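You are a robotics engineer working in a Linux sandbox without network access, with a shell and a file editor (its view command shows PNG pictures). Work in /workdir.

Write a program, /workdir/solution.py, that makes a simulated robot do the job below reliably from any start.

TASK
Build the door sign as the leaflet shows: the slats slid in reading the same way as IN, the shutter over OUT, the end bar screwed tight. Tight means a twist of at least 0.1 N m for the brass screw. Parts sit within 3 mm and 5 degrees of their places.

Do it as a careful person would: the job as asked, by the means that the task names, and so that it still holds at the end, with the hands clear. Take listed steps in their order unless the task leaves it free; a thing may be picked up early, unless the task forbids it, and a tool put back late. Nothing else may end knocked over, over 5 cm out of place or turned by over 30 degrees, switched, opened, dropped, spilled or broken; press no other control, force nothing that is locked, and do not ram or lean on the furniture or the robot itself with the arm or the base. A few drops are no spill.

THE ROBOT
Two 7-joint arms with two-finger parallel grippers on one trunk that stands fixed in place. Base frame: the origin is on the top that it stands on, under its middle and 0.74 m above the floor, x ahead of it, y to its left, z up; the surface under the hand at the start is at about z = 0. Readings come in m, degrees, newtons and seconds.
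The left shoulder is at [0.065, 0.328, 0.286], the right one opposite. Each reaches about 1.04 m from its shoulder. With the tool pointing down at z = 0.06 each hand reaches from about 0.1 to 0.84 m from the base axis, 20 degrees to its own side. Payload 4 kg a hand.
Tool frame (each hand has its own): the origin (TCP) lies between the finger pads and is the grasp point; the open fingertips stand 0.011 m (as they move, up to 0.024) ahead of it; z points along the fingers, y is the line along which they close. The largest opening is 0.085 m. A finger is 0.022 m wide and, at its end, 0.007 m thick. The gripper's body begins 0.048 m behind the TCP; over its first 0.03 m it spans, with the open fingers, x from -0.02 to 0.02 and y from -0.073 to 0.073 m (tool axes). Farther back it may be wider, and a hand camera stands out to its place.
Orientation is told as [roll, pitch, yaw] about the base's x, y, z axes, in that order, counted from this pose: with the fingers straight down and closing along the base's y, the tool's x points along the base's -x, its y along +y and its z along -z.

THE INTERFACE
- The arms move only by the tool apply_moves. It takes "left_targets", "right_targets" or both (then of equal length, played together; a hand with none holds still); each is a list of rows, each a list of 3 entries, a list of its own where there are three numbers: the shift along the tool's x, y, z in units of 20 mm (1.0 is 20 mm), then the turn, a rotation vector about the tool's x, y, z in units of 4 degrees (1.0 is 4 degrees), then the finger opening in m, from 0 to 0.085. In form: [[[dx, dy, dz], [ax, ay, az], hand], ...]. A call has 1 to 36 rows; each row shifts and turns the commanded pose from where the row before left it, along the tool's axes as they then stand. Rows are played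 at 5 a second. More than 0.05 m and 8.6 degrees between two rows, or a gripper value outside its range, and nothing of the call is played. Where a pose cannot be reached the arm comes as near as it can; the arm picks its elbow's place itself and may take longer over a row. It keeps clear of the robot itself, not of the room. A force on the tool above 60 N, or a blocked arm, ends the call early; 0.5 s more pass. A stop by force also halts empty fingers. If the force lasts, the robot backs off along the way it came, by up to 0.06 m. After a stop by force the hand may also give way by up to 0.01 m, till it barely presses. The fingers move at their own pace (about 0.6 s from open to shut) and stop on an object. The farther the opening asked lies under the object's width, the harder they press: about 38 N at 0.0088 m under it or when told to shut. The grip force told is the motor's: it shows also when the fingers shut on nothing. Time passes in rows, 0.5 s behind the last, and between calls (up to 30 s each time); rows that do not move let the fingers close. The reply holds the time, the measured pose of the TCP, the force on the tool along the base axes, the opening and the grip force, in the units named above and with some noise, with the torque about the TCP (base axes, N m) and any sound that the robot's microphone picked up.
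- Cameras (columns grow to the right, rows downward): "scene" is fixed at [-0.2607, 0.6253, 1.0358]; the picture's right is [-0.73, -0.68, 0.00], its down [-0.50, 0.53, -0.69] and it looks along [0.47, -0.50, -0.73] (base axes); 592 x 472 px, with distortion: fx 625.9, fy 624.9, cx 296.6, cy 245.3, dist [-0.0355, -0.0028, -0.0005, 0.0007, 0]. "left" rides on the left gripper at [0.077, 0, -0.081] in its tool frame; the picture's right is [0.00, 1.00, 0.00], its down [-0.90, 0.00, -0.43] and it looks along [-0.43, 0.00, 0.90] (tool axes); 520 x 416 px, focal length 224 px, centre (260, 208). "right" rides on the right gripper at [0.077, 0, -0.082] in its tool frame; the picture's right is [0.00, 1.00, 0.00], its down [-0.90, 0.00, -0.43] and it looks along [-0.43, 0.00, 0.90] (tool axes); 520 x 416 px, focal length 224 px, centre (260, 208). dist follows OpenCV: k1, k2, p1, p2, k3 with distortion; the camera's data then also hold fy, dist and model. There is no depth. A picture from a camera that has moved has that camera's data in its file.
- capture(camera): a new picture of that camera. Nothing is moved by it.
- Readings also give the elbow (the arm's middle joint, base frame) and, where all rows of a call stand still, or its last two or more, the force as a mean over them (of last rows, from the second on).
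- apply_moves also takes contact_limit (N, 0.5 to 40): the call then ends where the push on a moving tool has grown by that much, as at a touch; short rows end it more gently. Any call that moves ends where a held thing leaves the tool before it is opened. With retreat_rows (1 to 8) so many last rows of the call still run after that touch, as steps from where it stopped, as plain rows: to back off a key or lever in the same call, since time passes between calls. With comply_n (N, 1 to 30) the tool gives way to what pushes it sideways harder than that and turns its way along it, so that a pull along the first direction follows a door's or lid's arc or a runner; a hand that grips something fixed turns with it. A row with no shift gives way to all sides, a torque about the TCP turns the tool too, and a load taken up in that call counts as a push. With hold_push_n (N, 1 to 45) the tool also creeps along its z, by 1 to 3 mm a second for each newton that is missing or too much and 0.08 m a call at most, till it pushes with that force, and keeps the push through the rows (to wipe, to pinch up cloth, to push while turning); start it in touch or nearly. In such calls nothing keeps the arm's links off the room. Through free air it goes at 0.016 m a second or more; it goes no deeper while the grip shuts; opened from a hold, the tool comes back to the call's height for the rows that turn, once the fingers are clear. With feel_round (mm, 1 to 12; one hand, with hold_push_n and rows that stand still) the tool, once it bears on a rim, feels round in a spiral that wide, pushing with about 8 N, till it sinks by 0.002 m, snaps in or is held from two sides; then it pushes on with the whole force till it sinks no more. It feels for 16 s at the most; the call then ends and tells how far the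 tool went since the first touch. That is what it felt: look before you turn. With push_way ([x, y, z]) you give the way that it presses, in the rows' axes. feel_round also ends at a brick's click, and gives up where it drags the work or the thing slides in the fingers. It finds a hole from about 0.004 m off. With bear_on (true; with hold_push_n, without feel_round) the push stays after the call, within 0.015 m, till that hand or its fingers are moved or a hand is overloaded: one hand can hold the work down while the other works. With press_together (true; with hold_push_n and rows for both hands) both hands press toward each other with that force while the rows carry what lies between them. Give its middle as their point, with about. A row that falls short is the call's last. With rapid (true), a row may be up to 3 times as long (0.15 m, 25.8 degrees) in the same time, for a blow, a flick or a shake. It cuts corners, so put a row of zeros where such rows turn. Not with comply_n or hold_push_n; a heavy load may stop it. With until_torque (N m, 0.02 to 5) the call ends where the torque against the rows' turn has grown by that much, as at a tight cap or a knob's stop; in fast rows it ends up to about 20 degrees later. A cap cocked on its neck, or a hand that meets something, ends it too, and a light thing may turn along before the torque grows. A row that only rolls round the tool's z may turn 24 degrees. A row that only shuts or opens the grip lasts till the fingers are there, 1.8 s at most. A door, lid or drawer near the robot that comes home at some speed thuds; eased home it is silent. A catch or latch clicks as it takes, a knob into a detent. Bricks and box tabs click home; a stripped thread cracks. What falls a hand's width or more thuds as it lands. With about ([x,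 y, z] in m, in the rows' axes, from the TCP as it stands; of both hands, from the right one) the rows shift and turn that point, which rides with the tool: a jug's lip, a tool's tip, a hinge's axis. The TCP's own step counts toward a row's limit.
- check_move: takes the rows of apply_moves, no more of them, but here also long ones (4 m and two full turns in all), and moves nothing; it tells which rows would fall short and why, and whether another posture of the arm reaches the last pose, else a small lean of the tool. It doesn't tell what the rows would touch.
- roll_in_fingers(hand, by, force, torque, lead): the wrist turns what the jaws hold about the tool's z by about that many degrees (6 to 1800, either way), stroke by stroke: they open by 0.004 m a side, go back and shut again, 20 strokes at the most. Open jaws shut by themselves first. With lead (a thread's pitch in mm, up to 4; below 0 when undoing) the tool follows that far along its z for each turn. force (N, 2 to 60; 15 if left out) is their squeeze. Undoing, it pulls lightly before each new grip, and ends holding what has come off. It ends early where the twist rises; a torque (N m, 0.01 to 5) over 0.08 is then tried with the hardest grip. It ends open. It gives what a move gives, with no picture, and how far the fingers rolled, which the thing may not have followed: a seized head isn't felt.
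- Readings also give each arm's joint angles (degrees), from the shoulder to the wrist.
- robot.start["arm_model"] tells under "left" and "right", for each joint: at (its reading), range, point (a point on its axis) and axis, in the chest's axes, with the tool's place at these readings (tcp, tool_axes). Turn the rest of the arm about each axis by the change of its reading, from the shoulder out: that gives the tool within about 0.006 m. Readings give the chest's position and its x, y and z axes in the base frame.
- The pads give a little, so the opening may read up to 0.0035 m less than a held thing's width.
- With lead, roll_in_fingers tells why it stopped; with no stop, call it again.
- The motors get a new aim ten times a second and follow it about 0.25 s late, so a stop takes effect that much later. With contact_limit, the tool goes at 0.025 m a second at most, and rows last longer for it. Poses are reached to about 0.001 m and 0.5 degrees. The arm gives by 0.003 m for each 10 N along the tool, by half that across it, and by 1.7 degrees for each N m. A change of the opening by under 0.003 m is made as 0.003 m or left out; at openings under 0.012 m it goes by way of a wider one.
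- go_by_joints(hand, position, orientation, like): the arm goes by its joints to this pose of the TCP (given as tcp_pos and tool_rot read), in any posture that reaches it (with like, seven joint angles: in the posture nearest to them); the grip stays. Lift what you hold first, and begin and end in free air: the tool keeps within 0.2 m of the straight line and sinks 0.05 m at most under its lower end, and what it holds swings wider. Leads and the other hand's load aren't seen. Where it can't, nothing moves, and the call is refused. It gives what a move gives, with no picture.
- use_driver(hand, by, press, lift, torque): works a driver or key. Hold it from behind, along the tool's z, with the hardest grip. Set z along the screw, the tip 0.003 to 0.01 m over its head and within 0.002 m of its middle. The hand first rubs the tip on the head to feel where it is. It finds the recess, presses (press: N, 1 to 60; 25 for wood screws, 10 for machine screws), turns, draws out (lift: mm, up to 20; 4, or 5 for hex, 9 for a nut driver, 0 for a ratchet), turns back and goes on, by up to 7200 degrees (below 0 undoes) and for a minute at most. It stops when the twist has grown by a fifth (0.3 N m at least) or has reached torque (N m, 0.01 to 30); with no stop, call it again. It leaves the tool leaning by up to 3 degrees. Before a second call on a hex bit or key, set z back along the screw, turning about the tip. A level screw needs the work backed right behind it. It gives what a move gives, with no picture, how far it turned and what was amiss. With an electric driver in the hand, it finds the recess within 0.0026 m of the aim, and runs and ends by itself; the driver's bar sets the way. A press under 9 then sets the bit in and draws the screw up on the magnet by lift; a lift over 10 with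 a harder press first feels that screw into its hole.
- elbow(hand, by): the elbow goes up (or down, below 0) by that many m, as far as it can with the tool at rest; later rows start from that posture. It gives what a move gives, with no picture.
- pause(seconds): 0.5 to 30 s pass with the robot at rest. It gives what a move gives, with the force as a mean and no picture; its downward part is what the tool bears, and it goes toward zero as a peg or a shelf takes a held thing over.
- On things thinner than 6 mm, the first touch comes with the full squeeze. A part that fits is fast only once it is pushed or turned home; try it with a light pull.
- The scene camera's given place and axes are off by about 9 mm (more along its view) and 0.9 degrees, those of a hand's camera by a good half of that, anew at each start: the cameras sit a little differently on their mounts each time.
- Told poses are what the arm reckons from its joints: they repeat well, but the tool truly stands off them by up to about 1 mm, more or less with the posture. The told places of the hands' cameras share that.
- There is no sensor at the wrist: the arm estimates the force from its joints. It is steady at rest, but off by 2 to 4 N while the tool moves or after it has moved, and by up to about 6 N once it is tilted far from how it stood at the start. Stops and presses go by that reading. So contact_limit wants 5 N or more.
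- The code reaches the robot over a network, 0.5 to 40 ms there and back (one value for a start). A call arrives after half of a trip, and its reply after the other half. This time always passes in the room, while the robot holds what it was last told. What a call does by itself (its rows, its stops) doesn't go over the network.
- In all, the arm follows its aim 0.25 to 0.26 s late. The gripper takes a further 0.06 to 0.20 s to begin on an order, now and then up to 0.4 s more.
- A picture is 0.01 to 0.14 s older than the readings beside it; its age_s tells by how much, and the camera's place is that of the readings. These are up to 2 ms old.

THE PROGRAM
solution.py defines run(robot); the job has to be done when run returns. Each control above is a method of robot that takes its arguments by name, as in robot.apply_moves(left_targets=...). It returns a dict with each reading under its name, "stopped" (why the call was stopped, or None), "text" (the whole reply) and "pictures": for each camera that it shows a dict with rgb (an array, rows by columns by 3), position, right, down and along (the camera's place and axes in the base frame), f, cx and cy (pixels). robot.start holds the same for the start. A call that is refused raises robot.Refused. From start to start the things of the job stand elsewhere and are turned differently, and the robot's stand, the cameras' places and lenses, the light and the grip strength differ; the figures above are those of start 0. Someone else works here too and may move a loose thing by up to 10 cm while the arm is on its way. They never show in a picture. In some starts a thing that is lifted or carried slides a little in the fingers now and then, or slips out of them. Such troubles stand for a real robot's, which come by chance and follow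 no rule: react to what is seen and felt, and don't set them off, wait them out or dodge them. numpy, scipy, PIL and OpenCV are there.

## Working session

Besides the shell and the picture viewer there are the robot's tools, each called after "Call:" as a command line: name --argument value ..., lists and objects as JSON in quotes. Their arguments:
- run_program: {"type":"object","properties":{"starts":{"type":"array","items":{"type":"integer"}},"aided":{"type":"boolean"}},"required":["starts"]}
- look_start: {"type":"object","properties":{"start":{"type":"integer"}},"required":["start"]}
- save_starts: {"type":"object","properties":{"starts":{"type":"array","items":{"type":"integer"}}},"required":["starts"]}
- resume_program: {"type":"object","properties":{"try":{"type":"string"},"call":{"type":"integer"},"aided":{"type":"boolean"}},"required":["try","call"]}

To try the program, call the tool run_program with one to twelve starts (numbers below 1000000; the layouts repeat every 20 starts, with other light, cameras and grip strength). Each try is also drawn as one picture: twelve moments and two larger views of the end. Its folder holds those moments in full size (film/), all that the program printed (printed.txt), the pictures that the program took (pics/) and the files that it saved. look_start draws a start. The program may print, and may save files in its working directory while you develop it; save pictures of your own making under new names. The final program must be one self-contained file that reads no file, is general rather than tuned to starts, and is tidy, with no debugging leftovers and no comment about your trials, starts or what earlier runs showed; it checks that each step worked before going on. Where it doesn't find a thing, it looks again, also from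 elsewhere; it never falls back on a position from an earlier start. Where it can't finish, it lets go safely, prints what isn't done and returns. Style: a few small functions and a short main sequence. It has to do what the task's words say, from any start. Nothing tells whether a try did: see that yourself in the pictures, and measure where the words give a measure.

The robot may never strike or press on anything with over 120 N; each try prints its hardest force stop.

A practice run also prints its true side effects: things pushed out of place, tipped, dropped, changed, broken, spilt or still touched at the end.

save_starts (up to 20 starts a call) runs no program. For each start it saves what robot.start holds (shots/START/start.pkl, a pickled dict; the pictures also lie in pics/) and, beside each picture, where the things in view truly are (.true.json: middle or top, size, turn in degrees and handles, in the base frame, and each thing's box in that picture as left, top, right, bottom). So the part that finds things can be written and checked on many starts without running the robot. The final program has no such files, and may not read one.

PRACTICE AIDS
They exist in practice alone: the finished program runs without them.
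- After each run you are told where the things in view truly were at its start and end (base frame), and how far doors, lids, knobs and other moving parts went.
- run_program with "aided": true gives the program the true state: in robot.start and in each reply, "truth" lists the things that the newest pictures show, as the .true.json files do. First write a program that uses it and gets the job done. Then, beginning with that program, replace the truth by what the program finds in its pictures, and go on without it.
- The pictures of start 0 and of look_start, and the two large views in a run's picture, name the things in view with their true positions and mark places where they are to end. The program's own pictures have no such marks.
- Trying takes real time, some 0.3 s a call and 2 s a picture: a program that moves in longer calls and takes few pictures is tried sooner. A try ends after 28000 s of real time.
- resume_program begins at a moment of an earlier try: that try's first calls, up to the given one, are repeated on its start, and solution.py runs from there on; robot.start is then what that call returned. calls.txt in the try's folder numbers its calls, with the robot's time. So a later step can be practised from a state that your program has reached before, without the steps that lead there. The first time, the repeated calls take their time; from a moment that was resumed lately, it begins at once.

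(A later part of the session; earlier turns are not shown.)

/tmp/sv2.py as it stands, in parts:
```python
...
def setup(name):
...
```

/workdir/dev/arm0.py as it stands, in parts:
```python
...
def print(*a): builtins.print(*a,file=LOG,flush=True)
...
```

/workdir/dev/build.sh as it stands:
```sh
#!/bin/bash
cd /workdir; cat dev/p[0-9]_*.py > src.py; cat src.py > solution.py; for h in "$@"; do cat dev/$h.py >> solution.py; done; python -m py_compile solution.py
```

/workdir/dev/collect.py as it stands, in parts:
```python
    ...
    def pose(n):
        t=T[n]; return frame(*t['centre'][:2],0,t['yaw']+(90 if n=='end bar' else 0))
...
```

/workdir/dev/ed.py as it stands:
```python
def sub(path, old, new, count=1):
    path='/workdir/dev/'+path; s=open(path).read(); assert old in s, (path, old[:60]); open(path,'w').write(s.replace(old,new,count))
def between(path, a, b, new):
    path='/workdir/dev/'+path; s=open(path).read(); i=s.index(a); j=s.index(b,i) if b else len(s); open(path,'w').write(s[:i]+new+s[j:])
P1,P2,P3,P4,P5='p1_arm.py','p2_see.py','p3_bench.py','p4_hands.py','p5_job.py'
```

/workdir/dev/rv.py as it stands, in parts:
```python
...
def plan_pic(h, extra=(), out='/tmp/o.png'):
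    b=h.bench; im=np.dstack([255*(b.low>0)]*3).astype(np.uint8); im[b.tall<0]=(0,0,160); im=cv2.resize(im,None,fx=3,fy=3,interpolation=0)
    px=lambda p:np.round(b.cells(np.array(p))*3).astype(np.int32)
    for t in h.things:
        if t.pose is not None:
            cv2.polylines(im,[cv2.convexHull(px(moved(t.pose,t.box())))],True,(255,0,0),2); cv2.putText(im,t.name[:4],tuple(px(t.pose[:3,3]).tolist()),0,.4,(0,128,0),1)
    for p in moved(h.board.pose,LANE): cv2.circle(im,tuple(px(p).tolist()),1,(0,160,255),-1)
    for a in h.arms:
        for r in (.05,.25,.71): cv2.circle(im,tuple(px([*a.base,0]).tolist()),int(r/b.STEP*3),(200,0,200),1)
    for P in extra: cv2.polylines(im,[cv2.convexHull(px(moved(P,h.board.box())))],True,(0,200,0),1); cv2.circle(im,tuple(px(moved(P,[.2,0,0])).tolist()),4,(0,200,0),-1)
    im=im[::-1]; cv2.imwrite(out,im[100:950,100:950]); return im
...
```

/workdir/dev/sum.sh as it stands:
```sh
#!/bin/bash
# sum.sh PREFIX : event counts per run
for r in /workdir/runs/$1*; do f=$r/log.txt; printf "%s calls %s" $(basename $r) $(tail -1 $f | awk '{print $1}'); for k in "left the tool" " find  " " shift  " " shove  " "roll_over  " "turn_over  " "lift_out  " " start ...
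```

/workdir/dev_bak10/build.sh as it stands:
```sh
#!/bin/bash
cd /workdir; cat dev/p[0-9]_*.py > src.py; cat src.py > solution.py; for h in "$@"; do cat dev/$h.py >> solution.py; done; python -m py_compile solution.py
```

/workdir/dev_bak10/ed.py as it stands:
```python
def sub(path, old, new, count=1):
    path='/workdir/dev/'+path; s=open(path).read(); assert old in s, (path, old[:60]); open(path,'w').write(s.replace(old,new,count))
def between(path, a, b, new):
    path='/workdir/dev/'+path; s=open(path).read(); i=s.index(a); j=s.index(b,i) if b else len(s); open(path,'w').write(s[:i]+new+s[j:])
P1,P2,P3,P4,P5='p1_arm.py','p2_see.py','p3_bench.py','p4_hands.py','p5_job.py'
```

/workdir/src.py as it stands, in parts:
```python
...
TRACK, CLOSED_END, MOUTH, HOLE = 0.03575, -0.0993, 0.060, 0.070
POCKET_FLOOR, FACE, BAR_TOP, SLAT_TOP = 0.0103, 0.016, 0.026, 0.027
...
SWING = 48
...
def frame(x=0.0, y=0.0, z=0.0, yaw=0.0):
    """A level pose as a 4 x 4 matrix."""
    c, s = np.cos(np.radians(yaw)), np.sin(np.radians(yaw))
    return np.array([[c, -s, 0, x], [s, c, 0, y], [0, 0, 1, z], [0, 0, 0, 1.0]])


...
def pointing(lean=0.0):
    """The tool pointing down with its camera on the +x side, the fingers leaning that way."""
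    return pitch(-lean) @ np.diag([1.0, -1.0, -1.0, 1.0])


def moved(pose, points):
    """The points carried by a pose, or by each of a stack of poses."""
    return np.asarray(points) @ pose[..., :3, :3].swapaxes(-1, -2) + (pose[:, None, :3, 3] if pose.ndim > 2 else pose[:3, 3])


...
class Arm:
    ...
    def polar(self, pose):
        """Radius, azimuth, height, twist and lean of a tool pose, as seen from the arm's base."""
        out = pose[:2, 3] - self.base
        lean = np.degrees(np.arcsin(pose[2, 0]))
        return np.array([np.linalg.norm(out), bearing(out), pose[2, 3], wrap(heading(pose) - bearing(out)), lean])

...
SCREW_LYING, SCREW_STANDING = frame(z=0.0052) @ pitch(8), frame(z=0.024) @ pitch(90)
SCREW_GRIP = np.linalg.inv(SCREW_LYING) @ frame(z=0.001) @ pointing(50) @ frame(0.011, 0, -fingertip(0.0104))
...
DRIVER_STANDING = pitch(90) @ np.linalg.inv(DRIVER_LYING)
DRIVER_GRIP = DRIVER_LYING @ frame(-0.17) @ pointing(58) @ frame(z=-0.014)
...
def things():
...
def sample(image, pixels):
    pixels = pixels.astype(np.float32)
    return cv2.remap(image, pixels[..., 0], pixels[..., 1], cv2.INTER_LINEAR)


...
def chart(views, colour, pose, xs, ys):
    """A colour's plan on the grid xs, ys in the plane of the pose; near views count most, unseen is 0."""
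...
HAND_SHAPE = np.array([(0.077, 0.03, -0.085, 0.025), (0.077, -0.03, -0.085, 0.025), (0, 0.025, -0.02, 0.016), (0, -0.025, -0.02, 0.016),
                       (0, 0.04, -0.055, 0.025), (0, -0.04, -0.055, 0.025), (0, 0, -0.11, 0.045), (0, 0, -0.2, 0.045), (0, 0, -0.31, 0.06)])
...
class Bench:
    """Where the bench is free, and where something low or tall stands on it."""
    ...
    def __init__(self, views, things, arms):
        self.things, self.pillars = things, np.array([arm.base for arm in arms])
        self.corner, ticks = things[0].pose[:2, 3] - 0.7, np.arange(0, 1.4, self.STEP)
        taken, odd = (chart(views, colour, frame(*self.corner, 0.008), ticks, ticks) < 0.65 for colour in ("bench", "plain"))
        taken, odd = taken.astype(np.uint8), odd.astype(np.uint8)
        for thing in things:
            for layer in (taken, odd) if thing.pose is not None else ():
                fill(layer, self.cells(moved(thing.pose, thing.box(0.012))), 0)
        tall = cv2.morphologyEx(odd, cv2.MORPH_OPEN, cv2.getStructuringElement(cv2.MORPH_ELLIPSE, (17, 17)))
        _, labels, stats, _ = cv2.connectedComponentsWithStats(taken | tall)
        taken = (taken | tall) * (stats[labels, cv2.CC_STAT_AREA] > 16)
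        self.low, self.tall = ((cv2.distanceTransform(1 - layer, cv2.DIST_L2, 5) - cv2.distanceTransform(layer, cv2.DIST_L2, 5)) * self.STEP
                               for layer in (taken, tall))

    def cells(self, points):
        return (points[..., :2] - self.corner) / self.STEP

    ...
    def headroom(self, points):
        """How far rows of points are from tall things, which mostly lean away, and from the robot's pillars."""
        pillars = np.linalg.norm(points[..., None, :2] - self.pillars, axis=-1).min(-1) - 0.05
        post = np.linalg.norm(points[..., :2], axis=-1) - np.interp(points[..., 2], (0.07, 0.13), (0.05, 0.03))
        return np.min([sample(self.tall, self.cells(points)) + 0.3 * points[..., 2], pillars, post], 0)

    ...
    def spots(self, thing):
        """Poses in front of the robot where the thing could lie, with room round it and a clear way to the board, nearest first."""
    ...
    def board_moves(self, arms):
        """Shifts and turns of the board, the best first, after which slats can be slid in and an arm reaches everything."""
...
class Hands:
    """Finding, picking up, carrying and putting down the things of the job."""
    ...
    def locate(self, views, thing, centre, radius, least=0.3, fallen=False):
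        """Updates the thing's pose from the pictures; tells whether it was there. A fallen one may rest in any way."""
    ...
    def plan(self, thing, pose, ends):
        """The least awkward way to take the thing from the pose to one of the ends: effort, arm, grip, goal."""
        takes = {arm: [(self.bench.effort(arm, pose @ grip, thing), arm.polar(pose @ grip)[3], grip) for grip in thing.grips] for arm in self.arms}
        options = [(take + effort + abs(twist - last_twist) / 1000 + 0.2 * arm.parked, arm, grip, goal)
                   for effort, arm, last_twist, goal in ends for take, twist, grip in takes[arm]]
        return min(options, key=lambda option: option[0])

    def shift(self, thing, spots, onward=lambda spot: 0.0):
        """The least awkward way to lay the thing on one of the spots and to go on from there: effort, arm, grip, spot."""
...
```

```bash
cd /workdir; cp src.py /tmp/src_old.py; cd dev; cat > e.py <<'E'
from ed import *
sub(P3,'''        """How far rows of points are from tall things, which mostly lean away, and from the robot's pillars."""
''','''        """How far rows of points are from tall things, which lean away from the board, and from the robot's pillars."""
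        out = points[..., :2] - self.middle
        under = points[..., :2] - 0.3 * points[..., 2:] * out / np.maximum(np.linalg.norm(out, axis=-1, keepdims=True), 0.1)
''')
sub(P3,"sample(self.tall, self.cells(points)) + 0.3 * points[..., 2], pillars","sample(self.tall, self.cells(under)), pillars")
sub(P3,'''        self.corner, ticks = things[0].pose[:2, 3] - 0.7, np.arange(0, 1.4, self.STEP)
        taken, odd = (chart(views, colour, frame(*self.corner, 0.008), ticks, ticks) < 0.65 for colour in ("bench", "plain"))
''','''        self.middle, ticks = things[0].pose[:2, 3], np.arange(-0.7, 0.7, self.STEP)
        taken, odd = (chart(views, colour, frame(*self.middle, 0.008), ticks, ticks) < 0.65 for colour in ("bench", "plain"))
''')
sub(P3,"(points[..., :2] - self.corner) / self.STEP","(points[..., :2] - self.middle + 0.7) / self.STEP")
E
python3 e.py; cd ..; dev/build.sh log
cat > /tmp/hr.py <<'E'
import sys; sys.path.insert(0,'/workdir/dev'); sys.path.insert(0,'/tmp')
from rv import *
from sv2 import setup
new=Bench.headroom
def old(self, points):
    pillars = np.linalg.norm(points[..., None, :2] - self.pillars, axis=-1).min(-1) - 0.05
    post = np.linalg.norm(points[..., :2], axis=-1) - np.interp(points[..., 2], (0.07, 0.13), (0.05, 0.03))
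    return np.min([sample(self.tall, self.cells(points)) + 0.3 * points[..., 2], pillars, post], 0)
def efforts(h):
    out=[]
    moves,costs=h.bench.board_moves(h.arms); B0=h.board.pose; h.board.pose=B0@frame(*moves[0]); out.append('mv(%.2f,%.2f,%d c%.2f)'%(*moves[0][[0,1,3]],costs[0]))
    _,name,hours,shutter,bar,screw,driver=h.things
    W={}
    for s,t in ((name,TRACK),(hours,0),(shutter,-TRACK)): W[s]=[[frame(MOUTH + 0.006 + s.high[0], t, FACE) @ s.grips[0]]]
    W[bar]=[[frame(HOLE, 0, FACE, 90) @ grip] for grip in bar.grips]
    W[screw]=[[frame(HOLE, 0, BAR_TOP, yaw) @ SCREW_STANDING @ SCREW_GRIP] for yaw in range(90, 271, 30)]
    W[driver]=np.array([[frame(0.14, 0.02, 0, yaw + SWING), *(frame(HOLE, 0, 0.03, yaw + turn) for turn in range(-SWING, SWING + 1, 16))] for yaw in range(0, 360, 15)]) @ DRIVER_STANDING @ DRIVER_GRIP
    P={t:t.pose for t in h.things}
    for thing,ways in W.items():
        ways=h.board.pose@np.array(ways)
        ends = [(max(h.bench.effort(arm, pose, thing) for pose in way), arm, arm.polar(way[0])[3], way[0]) for arm in h.arms for way in ways]
        least = {arm: min(end[0] for end in ends if end[1] is arm) for arm in h.arms}
        ends = [end for end in ends if end[0] <= least[end[1]] + 0.5]
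        effort=h.plan(thing, thing.pose, ends)[0]
        d=h.shift(thing, h.bench.spots(thing)[:800], lambda spot: h.plan(thing, spot, ends)[0])[0] if effort > 2 else np.inf
        out.append('%.1f'%effort+('/%.1f'%d if effort>2 else '')); thing.pose=None
    for t in P: t.pose=P[t]
    h.board.pose=B0
    return ' '.join(out)
for d in sorted(glob.glob('/workdir/runs/'+sys.argv[1])):
    r=setup(os.path.basename(d))
    if r is None: continue
    h,views=r
    h.arms=[a for a in h.arms if a.polar(h.board.pose)[0]<.85]
    for th in h.things[1:]: h.locate(views,th,h.board.pose[:2,3],.55,.1)
    h.bench=Bench(views,h.things,h.arms)
    pickle.dump(([t.pose for t in h.things],h.bench.low,h.bench.tall,h.bench.middle,[a.side for a in h.arms]),open('/tmp/bench_%s.pkl'%d[-3:],'wb'))
    Bench.headroom=old; a=efforts(h); Bench.headroom=new; b=efforts(h)
    print(d[-3:],a,'\n   ',b if a!=b else 'same',flush=True)
E
(OMP_NUM_THREADS=1 timeout 570 python3 /tmp/hr.py '064*' > /tmp/s64.txt 2>&1 &) ; OMP_NUM_THREADS=1 timeout 560 python3 /tmp/hr.py '065*'; sleep 15; cat /tmp/s64.txt
```

```text
120 mv(-0.00,0.02,0 c0.07) 0.0 0.1 0.1 0.1 39.9/0.4 inf/1.6 
    mv(-0.00,0.02,0 c0.07) 0.0 0.1 0.1 0.1 40.0/0.4 inf/1.6
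122 mv(-0.02,0.06,-45 c0.15) 1.8 0.1 1.6 0.9 inf/2.1 25.2/0.7 
    mv(-0.02,0.06,-45 c0.15) 1.9 0.1 1.6 1.4 inf/24.3 31.8/0.7
123 mv(-0.02,-0.00,0 c0.07) 0.0 0.0 0.2 0.3 30.7/0.4 inf/1.8 
    mv(-0.02,-0.00,0 c0.07) 0.0 0.0 0.2 0.3 69.6/0.5 inf/1.9
124 mv(-0.00,-0.04,0 c0.09) 0.0 0.0 0.1 0.7 inf/0.7 inf/1.1 
    mv(-0.00,-0.04,0 c0.09) 0.0 0.0 0.1 0.7 inf/0.7 inf/0.9
127 mv(-0.02,-0.00,45 c0.13) 0.0 0.2 0.5 0.1 inf/0.6 34.0/1.9 
    mv(-0.02,-0.00,45 c0.13) 0.0 0.2 0.5 0.1 inf/0.6 32.7/2.0
128 mv(-0.00,-0.00,0 c0.00) 0.9 0.1 inf/0.6 0.1 inf/0.5 inf/0.5 
    mv(-0.00,-0.00,0 c0.00) 0.9 0.1 inf/0.6 0.1 inf/0.5 inf/0.6
131 mv(-0.00,-0.00,0 c0.00) 0.0 0.0 0.1 0.1 19.7/0.7 inf/0.8 
    mv(-0.00,-0.00,0 c0.00) 0.0 0.0 0.1 0.1 56.2/13.6 inf/0.3
132 mv(-0.00,-0.00,0 c0.00) 1.0 0.0 0.4 0.0 inf/0.3 inf/0.6 
    mv(-0.00,-0.00,0 c0.00) 1.0 0.0 0.4 0.0 inf/0.7 inf/0.6
133 mv(-0.00,-0.00,-30 c0.10) 0.6 0.0 0.0 0.1 29.9/0.6 inf/0.6 
    mv(-0.00,-0.00,-30 c0.10) 0.6 0.0 0.0 0.1 74.3/0.6 inf/0.6
136 mv(-0.06,-0.02,-45 c0.15) 1.5 0.8 0.2 0.2 1.3 inf/0.9 
    same
137 mv(-0.06,0.02,-45 c0.15) 0.7 1.1 inf/0.4 0.0 inf/0.4 inf/0.7 
    mv(-0.06,0.02,-45 c0.15) 0.7 1.1 inf/0.4 0.0 inf/0.4 inf/0.6
100 mv(-0.00,0.02,0 c0.07) 0.0 0.1 0.1 0.1 39.5/0.4 inf/1.8 
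    mv(-0.00,0.02,0 c0.07) 0.0 0.1 0.1 0.1 39.3/0.4 inf/1.8
101 mv(-0.02,0.02,-90 c0.20) 0.6 1.3 0.1 0.7 inf/0.7 inf/1.4 
    same
102 mv(0.02,0.06,-60 c0.17) 0.6 0.1 2.2/1.4 0.8 inf/2.5 26.9/0.7 
    mv(0.02,0.06,-60 c0.17) 0.9 0.1 2.2/1.4 1.3 inf/22.7 29.6/0.8
106 mv(-0.00,-0.00,-15 c0.08) 4.0/0.6 0.0 0.3 0.1 1.2 inf/0.7 
    mv(-0.00,-0.00,-15 c0.08) 1.7 0.0 0.3 0.1 16.7/0.7 inf/0.7
107 mv(-0.04,-0.00,-15 c0.10) 0.7 0.6 0.1 0.0 inf/0.7 31.1/2.0 
    mv(-0.02,-0.00,45 c0.13) 0.0 0.2 0.5 0.1 inf/0.4 29.5/2.0
109 mv(-0.00,-0.00,-15 c0.08) 0.2 0.7 0.1 0.0 1.7 inf/0.6 
    same
110 mv(-0.04,0.02,-60 c0.16) 0.8 0.7 0.0 0.3 53.5/0.6 inf/0.9 
    mv(-0.04,0.02,-60 c0.16) 0.8 0.7 0.0 0.3 92.1/0.4 inf/1.5
114 mv(0.04,0.02,-75 c0.18) 1.3 0.9 0.4 0.0 12.6/1.1 inf/1.9 
    mv(0.04,0.02,-75 c0.18) 1.3 0.9 0.4 0.0 10.6/1.5 inf/1.9
115 mv(-0.00,-0.00,0 c0.00) 1.8 0.7 0.6 0.0 1.4 inf/0.8 
    mv(-0.00,-0.00,0 c0.00) 1.3 0.7 0.6 0.0 1.4 inf/0.9
116 mv(0.02,0.06,-60 c0.17) 1.0 1.0 0.2 0.4 1.3 inf/1.6 
    same
118 mv(-0.02,0.02,-60 c0.16) 0.8 0.9 0.3 0.0 inf/0.6 inf/1.4 
    same
119 mv(-0.00,-0.02,30 c0.10) 0.0 0.1 0.2 0.0 1.1 9.8/1.6 
    mv(-0.00,-0.02,30 c0.10) 0.0 0.1 0.2 0.0 1.1 8.1/1.6
```

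```bash
cd /workdir; cat > /tmp/hr2.py <<'E'
import sys; sys.path.insert(0,'/workdir/dev'); sys.path.insert(0,'/tmp')
from rv import *
def variant(a,b):
    def f(self, points):
        out = points[..., :2] - self.middle
        under = points[..., :2] - a * points[..., 2:] * out / np.maximum(np.linalg.norm(out, axis=-1, keepdims=True), 0.1)
        pillars = np.linalg.norm(points[..., None, :2] - self.pillars, axis=-1).min(-1) - 0.05
        post = np.linalg.norm(points[..., :2], axis=-1) - np.interp(points[..., 2], (0.07, 0.13), (0.05, 0.03))
        return np.min([sample(self.tall, self.cells(under)) + b * points[..., 2], pillars, post], 0)
    return f
def load(s):
    first=pickle.load(open('/workdir/shots/%d/start.pkl'%(s%20),'rb')); h=Hands(types.SimpleNamespace(start=first))
    P,low,tall,mid,sides=pickle.load(open('/tmp/bench_%d.pkl'%s,'rb'))
    b=h.bench=Bench.__new__(Bench); b.low,b.tall,b.middle,b.things,b.pillars=low,tall,mid,h.things,np.array([a.base for a in h.arms])
    h.arms=[a for a in h.arms if a.side in sides]
    for t,p in zip(h.things,P): t.pose=p
    return h
if __name__=='__main__':
  for a,b in ((0,.3),(.3,0),(.2,.15),(.15,.18),(.1,.22)):
    Bench.headroom=variant(a,b); out=[]
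    for s in (122,102,131):
        h=load(s); sc=h.things[5]
        for t in h.things[1:5]: t.pose=None
        out.append('%.1f'%min(h.bench.effort(arm,sc.pose@g,sc) for arm in h.arms for g in sc.spare_grips))
    h=load(137); T=frame(.3084,-.2762,.024,-149.7)@pointing(55)
    out.append(np.round((h.bench.headroom(moved(T,HAND_SHAPE[None,:,:3]))-HAND_SHAPE[:,3])*1e3))
    print(a,b,out)
E
python3 /tmp/hr2.py
```

```text
0 0.3 ['1.6', '1.8', '0.0', array([[197., 170., 188., 146., 178., 144., 129.,  75.,  13.]])]
0.3 0 ['23.7', '22.3', '12.9', array([[173., 164., 188., 145., 157., 143.,  98.,  32., -55.]])]
0.2 0.15 ['1.6', '1.8', '0.9', array([[194., 173., 190., 147., 167., 146., 112.,  51., -35.]])]
0.15 0.18 ['1.6', '1.8', '0.4', array([[197., 171., 189., 147., 169., 145., 116.,  56., -29.]])]
0.1 0.22 ['1.6', '1.8', '0.0', array([[197., 170., 189., 146., 172., 144., 120.,  62., -13.]])]
```

```bash
cd /workdir/dev; cat > e.py <<'E'
from ed import *
sub(P3,"0.3 * points[..., 2:] * out","0.15 * points[..., 2:] * out")
sub(P3,"sample(self.tall, self.cells(under)), pillars","sample(self.tall, self.cells(under)) + 0.18 * points[..., 2], pillars")
E
python3 e.py; sed -i 's/px=lambda p:np.round(b.cells/px=lambda p:np.round(b.cells/' rv.py; cd ..; dev/build.sh log; python3 -c "import solution"; rm -rf dev_bak4 dev_bak5 dev_bak6 dev_bak7 dev_bak8; cp -r dev dev_bak13
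```

```text
(no output)
```

Call:
run_program --starts '[122,123,124,125,127,133,141,146,149,150,154,158]' --aided true

```text
start 122: the program ran to its end; ended at 1825 s after 1266 calls; force stops 0; side effects: none; picture: runs/069_start122/film.png
truly, at the start (base frame, m): door sign board middle [0.196, 0.098, 0.012], turned 43.0 degrees; name slat middle [0.377, -0.029, 0.006], turned -132.0 degrees; hours slat middle [0.328, 0.067, 0.006], turned -146.0 degrees; shutter middle [0.08, -0.117, 0.011], turned -76.0 degrees; end bar middle [0.204, -0.158, 0.008], turned -121.0 degrees; brass screw middle [0.008, -0.08, 0.004], turned 68.0 degrees; leaflet middle [0.425, -0.185, 0.133], turned -135.0 degrees; letter c middle [0.525, 0.183, 0.008], turned -149.0 degrees; letter e middle [0.575, 0.245, 0.008], turned -129.0 degrees; cross screwdriver middle [0.351, 0.273, 0.015], turned 121.0 degrees; letter i middle [0.637, 0.296, 0.008], turned -155.0 degrees; letter a middle [0.688, 0.358, 0.008], turned -125.0 degrees; name board middle [0.621, 0.482, 0.013], turned -135.0 degrees; insulating tape middle [0.757, 0.106, 0.01], turned 45.0 degrees; letter m middle [0.75, 0.409, 0.008], turned -140.0 degrees; screw holder middle [0.129, -0.179, 0.009], turned -135.0 degrees
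truly, at the end (base frame, m): door sign board middle [0.134, 0.136, 0.012], turned -8.0 degrees; name slat middle [0.119, 0.175, 0.022], turned -8.0 degrees; hours slat middle [0.114, 0.139, 0.022], turned -8.0 degrees; shutter middle [0.07, 0.109, 0.027], turned 172.0 degrees; end bar middle [0.203, 0.126, 0.018], turned 172.0 degrees; brass screw middle [0.204, 0.126, 0.017], turned -87.0 degrees; mug middle [0.17, -0.467, 0.048], turned 85.0 degrees; screw holder middle [0.129, -0.179, 0.009], turned -135.0 degrees
Stopped: the screwdriver could not be brought to the board. Not done: tighten the screw, make sure that the shutter still covers OUT, put the screwdriver back

start 123: the program ran to its end; ended at 1087 s after 674 calls; force stops 0; side effects: none; picture: runs/069_start123/film.png
truly, at the start (base frame, m): door sign board middle [0.171, 0.112, 0.012], turned -99.0 degrees; name slat middle [0.422, 0.196, 0.006], turned -89.0 degrees; hours slat middle [0.323, 0.124, 0.006], turned -89.0 degrees; shutter middle [0.401, -0.046, 0.011], turned 158.0 degrees; end bar middle [0.282, -0.24, 0.008], turned -100.0 degrees; brass screw middle [0.324, -0.079, 0.004], turned -169.0 degrees; leaflet middle [0.57, 0.134, 0.133], turned -92.0 degrees; screw holder middle [0.368, -0.135, 0.009], turned -90.0 degrees; letter c middle [0.391, 0.401, 0.008], turned -104.0 degrees; mug middle [0.6, -0.31, 0.048], turned 130.0 degrees; letter e middle [0.383, 0.48, 0.008], turned -84.0 degrees; cross screwdriver middle [0.227, 0.342, 0.015], turned 176.0 degrees; insulating tape middle [0.61, 0.51, 0.01], turned 90.0 degrees; letter i middle [0.391, 0.56, 0.008], turned -110.0 degrees
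truly, at the end (base frame, m): door sign board middle [0.187, 0.135, 0.012], turned -108.0 degrees; name slat middle [0.227, 0.144, 0.022], turned -108.0 degrees; hours slat middle [0.192, 0.154, 0.022], turned -108.0 degrees; shutter middle [0.171, 0.204, 0.027], turned 72.0 degrees; end bar middle [0.165, 0.068, 0.018], turned -108.0 degrees; brass screw middle [0.165, 0.069, 0.017], turned -6.0 degrees; cross screwdriver middle [0.228, 0.344, 0.015], turned 174.0 degrees; name board middle [0.248, 0.68, 0.013], turned -90.0 degrees; letter e middle [0.383, 0.48, 0.008], turned -84.0 degrees; letter i middle [0.391, 0.56, 0.008], turned -110.0 degrees; letter c middle [0.391, 0.401, 0.008], turned -104.0 degrees; letter a middle [0.383, 0.64, 0.008], turned -80.0 degrees

start 124: the program ran to its end; ended at 956 s after 589 calls; force stops 0; side effects: none; picture: runs/069_start124/film.png
truly, at the start (base frame, m): door sign board middle [0.248, 0.118, 0.012], turned -105.0 degrees; name slat middle [0.471, 0.143, 0.006], turned -94.0 degrees; hours slat middle [0.38, 0.18, 0.006], turned -87.0 degrees; shutter middle [0.264, -0.073, 0.011], turned 113.0 degrees; end bar middle [0.365, -0.112, 0.008], turned -177.0 degrees; brass screw middle [0.352, -0.223, 0.004], turned 44.0 degrees; letter c middle [0.441, 0.401, 0.008], turned -104.0 degrees; screw holder middle [0.418, -0.135, 0.009], turned -90.0 degrees; letter e middle [0.433, 0.48, 0.008], turned -84.0 degrees; leaflet middle [0.626, 0.01, 0.133], turned -91.0 degrees; cross screwdriver middle [0.234, 0.342, 0.015], turned -144.0 degrees; letter i middle [0.441, 0.56, 0.008], turned -110.0 degrees; insulating tape middle [0.66, 0.51, 0.01], turned 90.0 degrees
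truly, at the end (base frame, m): door sign board middle [0.224, 0.133, 0.012], turned -114.0 degrees; name slat middle [0.265, 0.136, 0.022], turned -114.0 degrees; hours slat middle [0.232, 0.151, 0.022], turned -114.0 degrees; shutter middle [0.216, 0.203, 0.027], turned 66.0 degrees; end bar middle [0.196, 0.068, 0.018], turned -114.0 degrees; brass screw middle [0.196, 0.069, 0.017], turned 172.0 degrees; cross screwdriver middle [0.234, 0.342, 0.015], turned -146.0 degrees; name board middle [0.298, 0.68, 0.013], turned -90.0 degrees

start 125: the program ran to its end; ended at 1154 s after 677 calls; force stops 0; side effects: none; picture: runs/069_start125/film.png
truly, at the start (base frame, m): door sign board middle [0.158, -0.128, 0.012], turned -79.0 degrees; name slat middle [0.373, 0.074, 0.006], turned -101.0 degrees; hours slat middle [0.189, 0.079, 0.006], turned -46.0 degrees; shutter middle [0.356, -0.141, 0.011], turned -113.0 degrees; end bar middle [0.428, -0.329, 0.008], turned 137.0 degrees; brass screw middle [0.222, -0.299, 0.004], turned 21.0 degrees; leaflet middle [0.568, 0.035, 0.133], turned -93.0 degrees; light switch rocker middle [0.686, -0.4, 0.553], turned to 7.0 degrees (shut -7.0, open 7.0); mug middle [0.6, -0.41, 0.048], turned 130.0 degrees; screw holder middle [0.368, -0.235, 0.009], turned -90.0 degrees
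truly, at the end (base frame, m): door sign board middle [0.182, -0.071, 0.012], turned -3.0 degrees; name slat middle [0.163, -0.034, 0.022], turned -2.0 degrees; hours slat middle [0.162, -0.07, 0.022], turned -2.0 degrees; name board middle [0.248, 0.58, 0.013], turned -90.0 degrees; letter a middle [0.383, 0.54, 0.008], turned -80.0 degrees; letter i middle [0.391, 0.46, 0.008], turned -110.0 degrees; cross screwdriver middle [0.221, 0.202, 0.015], turned 173.0 degrees; letter e middle [0.383, 0.38, 0.008], turned -84.0 degrees
truly, parts that move: light switch rocker turns from -7 (shut) to 7 (open) degrees: 7 at the start, 7 to 7 on the way, 7 at the end

start 127: the program ran to its end; ended at 1107 s after 662 calls; force stops 0; side effects: none; picture: runs/069_start127/film.png
truly, at the start (base frame, m): door sign board middle [0.194, 0.005, 0.012], turned -113.0 degrees; name slat middle [0.408, 0.035, 0.006], turned -92.0 degrees; hours slat middle [0.355, -0.053, 0.006], turned -90.0 degrees; shutter middle [0.463, -0.299, 0.011], turned -94.0 degrees; end bar middle [0.159, -0.2, 0.008], turned 15.0 degrees; brass screw middle [0.329, -0.178, 0.004], turned 157.0 degrees; leaflet middle [0.582, -0.03, 0.133], turned -90.0 degrees; screw holder middle [0.368, -0.235, 0.009], turned -90.0 degrees; letter c middle [0.391, 0.301, 0.008], turned -104.0 degrees; mug middle [0.6, -0.41, 0.048], turned 130.0 degrees; cross screwdriver middle [0.231, 0.215, 0.015], turned 158.0 degrees; letter e middle [0.383, 0.38, 0.008], turned -84.0 degrees; insulating tape middle [0.61, 0.41, 0.01], turned 90.0 degrees; letter i middle [0.391, 0.46, 0.008], turned -110.0 degrees
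truly, at the end (base frame, m): door sign board middle [0.214, 0.042, 0.012], turned -140.0 degrees; name slat middle [0.253, 0.028, 0.022], turned -140.0 degrees; hours slat middle [0.228, 0.054, 0.022], turned -140.0 degrees; shutter middle [0.238, 0.109, 0.027], turned 40.0 degrees; end bar middle [0.161, -0.003, 0.018], turned 40.0 degrees; brass screw middle [0.161, -0.003, 0.017], turned 154.0 degrees; name board middle [0.248, 0.58, 0.013], turned -90.0 degrees; cross screwdriver middle [0.23, 0.213, 0.015], turned 157.0 degrees; letter e middle [0.383, 0.38, 0.008], turned -84.0 degrees

start 133: the program ran to its end; ended at 1228 s after 780 calls; force stops 0; side effects: none; picture: runs/069_start133/film.png
truly, at the start (base frame, m): door sign board middle [0.28, 0.14, 0.012], turned -88.0 degrees; name slat middle [0.485, 0.167, 0.006], turned 100.0 degrees; hours slat middle [0.41, 0.181, 0.006], turned -95.0 degrees; shutter middle [0.262, -0.028, 0.011], turned 26.0 degrees; end bar middle [0.427, 0.033, 0.008], turned -78.0 degrees; brass screw middle [0.416, -0.038, 0.004], turned 159.0 degrees; letter c middle [0.441, 0.401, 0.008], turned -104.0 degrees; letter e middle [0.433, 0.48, 0.008], turned -84.0 degrees; screw holder middle [0.418, -0.135, 0.009], turned -90.0 degrees; letter i middle [0.441, 0.56, 0.008], turned -110.0 degrees; cross screwdriver middle [0.312, 0.301, 0.015], turned 177.0 degrees; leaflet middle [0.632, 0.07, 0.133], turned -90.0 degrees; insulating tape middle [0.66, 0.51, 0.01], turned 90.0 degrees; letter a middle [0.433, 0.64, 0.008], turned -80.0 degrees; steel parts dish middle [0.64, 0.68, 0.021], turned 90.0 degrees; letter m middle [0.441, 0.72, 0.008], turned -95.0 degrees
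truly, at the end (base frame, m): door sign board middle [0.22, 0.158, 0.012], turned -119.0 degrees; name slat middle [0.261, 0.158, 0.022], turned -118.0 degrees; hours slat middle [0.229, 0.175, 0.022], turned -118.0 degrees; shutter middle [0.217, 0.228, 0.027], turned 61.0 degrees; end bar middle [0.187, 0.096, 0.018], turned -119.0 degrees; brass screw middle [0.187, 0.096, 0.017], turned 166.0 degrees; name board middle [0.298, 0.68, 0.013], turned -90.0 degrees; cross screwdriver middle [0.314, 0.299, 0.015], turned 177.0 degrees

start 141: the program ran to its end; ended at 1254 s after 843 calls; force stops 0; side effects: none; picture: runs/069_start141/film.png
truly, at the start (base frame, m): door sign board middle [0.156, -0.572, 0.012], turned 113.0 degrees; name slat middle [0.436, -0.446, 0.006], turned -104.0 degrees; hours slat middle [0.306, -0.578, 0.006], turned -83.0 degrees; shutter middle [0.432, -0.586, 0.011], turned -5.0 degrees; end bar middle [0.325, -0.424, 0.008], turned 134.0 degrees; brass screw middle [0.398, -0.844, 0.004], turned -90.0 degrees; letter i middle [0.441, -0.04, 0.008], turned -110.0 degrees; steel parts dish middle [0.64, 0.08, 0.021], turned 90.0 degrees; letter a middle [0.433, 0.04, 0.008], turned -80.0 degrees; insulating tape middle [0.66, -0.09, 0.01], turned 90.0 degrees; letter e middle [0.433, -0.12, 0.008], turned -84.0 degrees; letter m middle [0.441, 0.12, 0.008], turned -95.0 degrees; letter c middle [0.441, -0.199, 0.008], turned -104.0 degrees; letter s middle [0.433, 0.2, 0.008], turned -75.0 degrees; name board middle [0.298, 0.08, 0.013], turned -90.0 degrees; screw holder middle [0.418, -0.735, 0.009], turned -90.0 degrees
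truly, at the end (base frame, m): door sign board middle [0.148, -0.675, 0.012], turned 30.0 degrees; name slat middle [0.112, -0.654, 0.022], turned 30.0 degrees; hours slat middle [0.13, -0.685, 0.022], turned 30.0 degrees; shutter middle [0.113, -0.736, 0.027], turned -150.0 degrees; end bar middle [0.209, -0.64, 0.018], turned 29.0 degrees; brass screw middle [0.209, -0.64, 0.017], turned 107.0 degrees

start 146: the program ran to its end; ended at 910 s after 540 calls; force stops 0; side effects: none; picture: runs/069_start146/film.png
truly, at the start (base frame, m): door sign board middle [0.246, 0.087, 0.012], turned -43.0 degrees; name slat middle [0.494, 0.086, 0.006], turned -97.0 degrees; hours slat middle [0.412, 0.172, 0.006], turned -90.0 degrees; shutter middle [0.241, -0.11, 0.011], turned 95.0 degrees; end bar middle [0.421, -0.001, 0.008], turned -173.0 degrees; brass screw middle [0.49, -0.159, 0.004], turned 61.0 degrees; letter c middle [0.441, 0.401, 0.008], turned -104.0 degrees; letter e middle [0.433, 0.48, 0.008], turned -84.0 degrees; cross screwdriver middle [0.237, 0.31, 0.015], turned -168.0 degrees; screw holder middle [0.418, -0.135, 0.009], turned -90.0 degrees; leaflet middle [0.632, 0.07, 0.133], turned -90.0 degrees; letter i middle [0.441, 0.56, 0.008], turned -110.0 degrees; insulating tape middle [0.66, 0.51, 0.01], turned 90.0 degrees; letter a middle [0.433, 0.64, 0.008], turned -80.0 degrees
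truly, at the end (base frame, m): door sign board middle [0.258, 0.102, 0.012], turned -73.0 degrees; name slat middle [0.286, 0.131, 0.022], turned -72.0 degrees; hours slat middle [0.252, 0.12, 0.022], turned -72.0 degrees; shutter middle [0.205, 0.149, 0.027], turned 107.0 degrees; end bar middle [0.279, 0.035, 0.018], turned 107.0 degrees; brass screw middle [0.279, 0.035, 0.017], turned -177.0 degrees; cross screwdriver middle [0.237, 0.31, 0.015], turned -167.0 degrees; name board middle [0.298, 0.68, 0.013], turned -90.0 degrees

start 149: the program ran to its end; ended at 641 s after 444 calls; force stops 0; side effects: door screw is still touched; picture: runs/069_start149/film.png
truly, at the start (base frame, m): door sign board middle [0.2, 0.006, 0.012], turned 59.0 degrees; name slat middle [0.465, 0.142, 0.006], turned 104.0 degrees; hours slat middle [0.383, 0.068, 0.006], turned -89.0 degrees; shutter middle [0.28, -0.307, 0.011], turned 117.0 degrees; end bar middle [0.48, -0.132, 0.008], turned 12.0 degrees; brass screw middle [0.442, 0.002, 0.004], turned 28.0 degrees; screw holder middle [0.418, -0.185, 0.009], turned -90.0 degrees; mug middle [0.65, -0.36, 0.048], turned 130.0 degrees; leaflet middle [0.632, 0.02, 0.133], turned -90.0 degrees; cross screwdriver middle [0.295, 0.234, 0.015], turned 180.0 degrees; letter c middle [0.441, 0.351, 0.008], turned -104.0 degrees; letter e middle [0.433, 0.43, 0.008], turned -84.0 degrees
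truly, at the end (base frame, m): door sign board middle [0.197, 0.004, 0.012], turned 45.0 degrees; name slat middle [0.157, 0.016, 0.022], turned 45.0 degrees; hours slat middle [0.182, -0.01, 0.022], turned 45.0 degrees; shutter middle [0.179, -0.064, 0.027], turned 44.0 degrees; end bar middle [0.247, 0.053, 0.018], turned 45.0 degrees; brass screw middle [0.403, 0.199, 0.081], turned -3.0 degrees; cross screwdriver middle [0.295, 0.234, 0.015], turned 180.0 degrees; letter c middle [0.441, 0.351, 0.008], turned -104.0 degrees; letter e middle [0.433, 0.43, 0.008], turned -84.0 degrees; leaflet middle [0.632, 0.02, 0.133], turned -90.0 degrees; letter i middle [0.441, 0.51, 0.008], turned -110.0 degrees; name board middle [0.298, 0.63, 0.013], turned -90.0 degrees; screw holder middle [0.418, -0.185, 0.009], turned -90.0 degrees
Stopped: the screw cannot be laid down. Not done: put in the screw, run the screw down, tighten the screw, make sure that the shutter still covers OUT, put the screwdriver back
The right arm stays where it is: the screw cannot be laid down.

start 150: the program ran to its end; ended at 1342 s after 859 calls; force stops 0; side effects: none; picture: runs/069_start150/film.png
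truly, at the start (base frame, m): door sign board middle [0.216, 0.128, 0.012], turned 91.0 degrees; name slat middle [0.435, 0.146, 0.006], turned -86.0 degrees; hours slat middle [0.37, 0.138, 0.006], turned -84.0 degrees; shutter middle [0.269, -0.05, 0.011], turned -139.0 degrees; end bar middle [0.385, -0.08, 0.008], turned 98.0 degrees; brass screw middle [0.423, 0.008, 0.004], turned -145.0 degrees; cross screwdriver middle [0.32, 0.297, 0.015], turned 179.0 degrees; letter c middle [0.391, 0.401, 0.008], turned -104.0 degrees; leaflet middle [0.582, 0.07, 0.133], turned -90.0 degrees; screw holder middle [0.368, -0.135, 0.009], turned -90.0 degrees; letter e middle [0.383, 0.48, 0.008], turned -84.0 degrees; mug middle [0.6, -0.31, 0.048], turned 130.0 degrees; insulating tape middle [0.61, 0.51, 0.01], turned 90.0 degrees; letter i middle [0.391, 0.56, 0.008], turned -110.0 degrees; letter a middle [0.383, 0.64, 0.008], turned -80.0 degrees
truly, at the end (base frame, m): brass screw middle [0.249, 0.118, 0.017], turned 126.0 degrees

start 154: the program ran to its end; ended at 2267 s after 1462 calls; force stops 0; side effects: none; picture: runs/069_start154/film.png
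truly, at the start (base frame, m): door sign board middle [0.191, 0.093, 0.012], turned 99.0 degrees; name slat middle [0.459, 0.156, 0.006], turned -87.0 degrees; hours slat middle [0.318, 0.07, 0.006], turned -102.0 degrees; shutter middle [0.313, -0.092, 0.011], turned 178.0 degrees; end bar middle [0.398, -0.004, 0.008], turned -8.0 degrees; brass screw middle [0.475, -0.069, 0.004], turned -26.0 degrees; screw holder middle [0.418, -0.135, 0.009], turned -90.0 degrees; leaflet middle [0.609, -0.01, 0.133], turned -87.0 degrees; letter c middle [0.441, 0.401, 0.008], turned -104.0 degrees; cross screwdriver middle [0.222, 0.342, 0.015], turned -148.0 degrees; letter e middle [0.433, 0.48, 0.008], turned -84.0 degrees; letter i middle [0.441, 0.56, 0.008], turned -110.0 degrees
truly, at the end (base frame, m): door sign board middle [0.157, 0.129, 0.012], turned 24.0 degrees; name slat middle [0.124, 0.154, 0.022], turned 24.0 degrees; hours slat middle [0.139, 0.12, 0.022], turned 24.0 degrees; shutter middle [0.117, 0.072, 0.027], turned 24.0 degrees; end bar middle [0.221, 0.158, 0.018], turned 24.0 degrees; brass screw middle [0.221, 0.157, 0.017], turned 166.0 degrees; name board middle [0.298, 0.68, 0.013], turned -90.0 degrees
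Stopped: the screwdriver could not be brought to the board. Not done: tighten the screw, make sure that the shutter still covers OUT, put the screwdriver back

start 158: the program ran to its end; ended at 1157 s after 688 calls; force stops 0; side effects: none; picture: runs/069_start158/film.png
truly, at the start (base frame, m): door sign board middle [0.179, 0.124, 0.012], turned 85.0 degrees; name slat middle [0.448, 0.158, 0.006], turned -126.0 degrees; hours slat middle [0.315, -0.001, 0.006], turned -78.0 degrees; shutter middle [0.453, -0.221, 0.011], turned 106.0 degrees; end bar middle [0.463, -0.026, 0.008], turned -175.0 degrees; brass screw middle [0.336, -0.193, 0.004], turned -100.0 degrees; screw holder middle [0.418, -0.135, 0.009], turned -90.0 degrees; leaflet middle [0.632, 0.07, 0.133], turned -90.0 degrees; cross screwdriver middle [0.32, 0.295, 0.015], turned 176.0 degrees; letter c middle [0.441, 0.401, 0.008], turned -104.0 degrees; mug middle [0.65, -0.31, 0.048], turned 130.0 degrees; letter e middle [0.433, 0.48, 0.008], turned -84.0 degrees; letter i middle [0.441, 0.56, 0.008], turned -110.0 degrees; insulating tape middle [0.66, 0.51, 0.01], turned 90.0 degrees
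truly, at the end (base frame, m): door sign board middle [0.148, 0.115, 0.012], turned 17.0 degrees; name slat middle [0.118, 0.143, 0.022], turned 17.0 degrees; hours slat middle [0.128, 0.109, 0.022], turned 17.0 degrees; shutter middle [0.1, 0.063, 0.027], turned -163.0 degrees; end bar middle [0.215, 0.134, 0.018], turned -164.0 degrees; brass screw middle [0.215, 0.135, 0.017], turned 86.0 degrees; name board middle [0.298, 0.68, 0.013], turned -90.0 degrees; cross screwdriver middle [0.321, 0.294, 0.015], turned 176.0 degrees
```

```bash
cd /workdir; dev/sum.sh 069; for r in runs/069*; do echo $r $(tail -1 $r/log.txt | cut -c1-250); done; grep -H -E "NEAR|WALL" runs/069*/log.txt | cut -c10-130 | awk '$6<5 || $4=="WALL"'
```

```text
069_start122 calls 1266 | left the 6 | find 10 | shift 7 | shove 0 | roll_ove 0 | turn_ove 0 | lift_out 0 | start_in 3 | stroke 0 | drive 0 | put_asid 16 | steady . 1 | close_on 4 | elbow 66 | ! 6
069_start123 calls 674 | left the 2 | find 3 | shift 6 | shove 0 | roll_ove 0 | turn_ove 0 | lift_out 0 | start_in 3 | stroke 1 | drive 1 | put_asid 0 | steady . 0 | close_on 1 | elbow 28 | ! 2
069_start124 calls 589 | left the 0 | find 0 | shift 4 | shove 0 | roll_ove 0 | turn_ove 0 | lift_out 0 | start_in 3 | stroke 2 | drive 1 | put_asid 0 | steady . 0 | close_on 0 | elbow 19 | ! 0
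069_start125 calls 677 | left the 0 | find 1 | shift 4 | shove 0 | roll_ove 0 | turn_ove 0 | lift_out 0 | start_in 3 | stroke 2 | drive 1 | put_asid 0 | steady . 0 | close_on 1 | elbow 43 | ! 0
069_start127 calls 662 | left the 1 | find 2 | shift 5 | shove 0 | roll_ove 0 | turn_ove 0 | lift_out 0 | start_in 3 | stroke 1 | drive 1 | put_asid 0 | steady . 0 | close_on 1 | elbow 23 | ! 1
069_start133 calls 780 | left the 4 | find 5 | shift 7 | shove 0 | roll_ove 0 | turn_ove 0 | lift_out 0 | start_in 4 | stroke 2 | drive 1 | put_asid 3 | steady . 2 | close_on 0 | elbow 26 | ! 6
069_start141 calls 843 | left the 4 | find 9 | shift 9 | shove 0 | roll_ove 0 | turn_ove 0 | lift_out 0 | start_in 3 | stroke 2 | drive 1 | put_asid 2 | steady . 2 | close_on 2 | elbow 27 | ! 4
069_start146 calls 540 | left the 0 | find 1 | shift 4 | shove 0 | roll_ove 0 | turn_ove 0 | lift_out 0 | start_in 3 | stroke 1 | drive 1 | put_asid 0 | steady . 0 | close_on 1 | elbow 17 | ! 0
069_start149 calls 444 | left the 0 | find 0 | shift 0 | shove 0 | roll_ove 0 | turn_ove 0 | lift_out 0 | start_in 3 | stroke 0 | drive 0 | put_asid 3 | steady . 1 | close_on 0 | elbow 52 | ! 29
069_start150 calls 859 | left the 1 | find 5 | shift 7 | shove 3 | roll_ove 0 | turn_ove 0 | lift_out 0 | start_in 3 | stroke 3 | drive 1 | put_asid 0 | steady . 0 | close_on 4 | elbow 29 | ! 1
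069_start154 calls 1462 | left the 0 | find 0 | shift 2 | shove 0 | roll_ove 0 | turn_ove 0 | lift_out 0 | start_in 3 | stroke 0 | drive 0 | put_asid 23 | steady . 0 | close_on 0 | elbow 36 | ! 0
069_start158 calls 688 | left the 0 | find 2 | shift 4 | shove 0 | roll_ove 0 | turn_ove 0 | lift_out 0 | start_in 3 | stroke 2 | drive 1 | put_asid 0 | steady . 0 | close_on 2 | elbow 25 | ! 0
runs/069_start122 1266 1825 END na(-20.3,36.5,22.0,-0.0) ho(-20.2,0.2,22.0,-0.0) sh(-59.6,-35.6,27.0,-180.0) en(69.7,-0.3,18.0,-90.0) sc(70.7,-0.2,17.0,-79.0)
runs/069_start123 674 1088 END na(-20.9,35.3,22.0,-0.0) ho(-19.6,-1.1,22.0,-0.0) sh(-60.7,-36.5,27.0,180.0) en(70.5,-0.2,18.0,90.0) sc(69.6,-0.5,17.0,102.0)
runs/069_start124 589 956 END na(-19.4,36.2,22.0,0.0) ho(-19.7,-0.0,22.0,0.0) sh(-60.7,-35.8,27.0,-180.0) en(70.8,0.9,18.0,90.0) sc(69.9,0.5,17.0,-74.0)
runs/069_start125 677 1154 END na(-20.9,36.0,22.0,1.0) ho(-20.0,-0.0,22.0,1.0) sh(-60.2,-36.2,27.0,-179.0) en(70.1,0.7,18.0,-90.0) sc(70.1,0.7,17.0,50.0)
runs/069_start127 662 1107 END na(-20.9,35.8,22.0,-0.0) ho(-18.4,-0.2,22.0,-0.0) sh(-61.5,-35.9,27.0,180.0) en(69.5,0.4,18.0,-90.0) sc(69.5,0.4,17.0,-66.0)
runs/069_start133 780 1228 END na(-19.9,35.9,22.0,1.0) ho(-19.2,-0.4,22.0,1.0) sh(-59.8,-36.6,27.0,180.0) en(70.2,1.2,18.0,90.0) sc(70.2,1.2,17.0,-75.0) sc(-168.9,13.9,15.0,-64.0)
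runs/069_start141 843 1254 END na(-20.7,36.2,22.0,0.0) ho(-20.6,0.3,22.0,0.0) sh(-60.8,-35.3,27.0,-180.0) en(70.3,-0.2,18.0,89.0) sc(70.3,-0.2,17.0,77.0)
runs/069_start146 540 910 END na(-19.5,35.3,22.0,1.0) ho(-19.0,-0.5,22.0,1.0) sh(-60.4,-36.9,27.0,180.0) en(70.2,0.5,18.0,-90.0) sc(70.2,0.5,17.0,-104.0)
runs/069_start149 444 641 END na(-19.8,36.8,22.0,-0.0) ho(-20.5,0.7,22.0,-0.0) sh(-60.8,-35.4,27.0,-1.0) en(70.0,-0.7,18.0,90.0)
runs/069_start150 859 1342 END na(-20.2,36.7,22.0,-0.0) ho(-20.2,0.3,22.0,-0.0) sh(-60.8,-35.6,27.0,180.0) en(69.6,0.0,18.0,-91.0) sc(69.6,0.0,17.0,105.0)
runs/069_start154 1462 2267 END na(-20.0,36.3,22.0,-0.0) ho(-20.1,-0.9,22.0,-0.0) sh(-59.7,-35.8,27.0,-0.0) en(70.3,0.5,18.0,90.0) sc(69.9,-0.5,17.0,142.0)
runs/069_start158 688 1156 END na(-20.5,35.5,22.0,-0.0) ho(-20.9,0.1,22.0,-0.0) sh(-61.1,-35.7,27.0,180.0) en(69.6,-1.4,18.0,-91.0) sc(69.9,-0.5,17.0,69.0)
```

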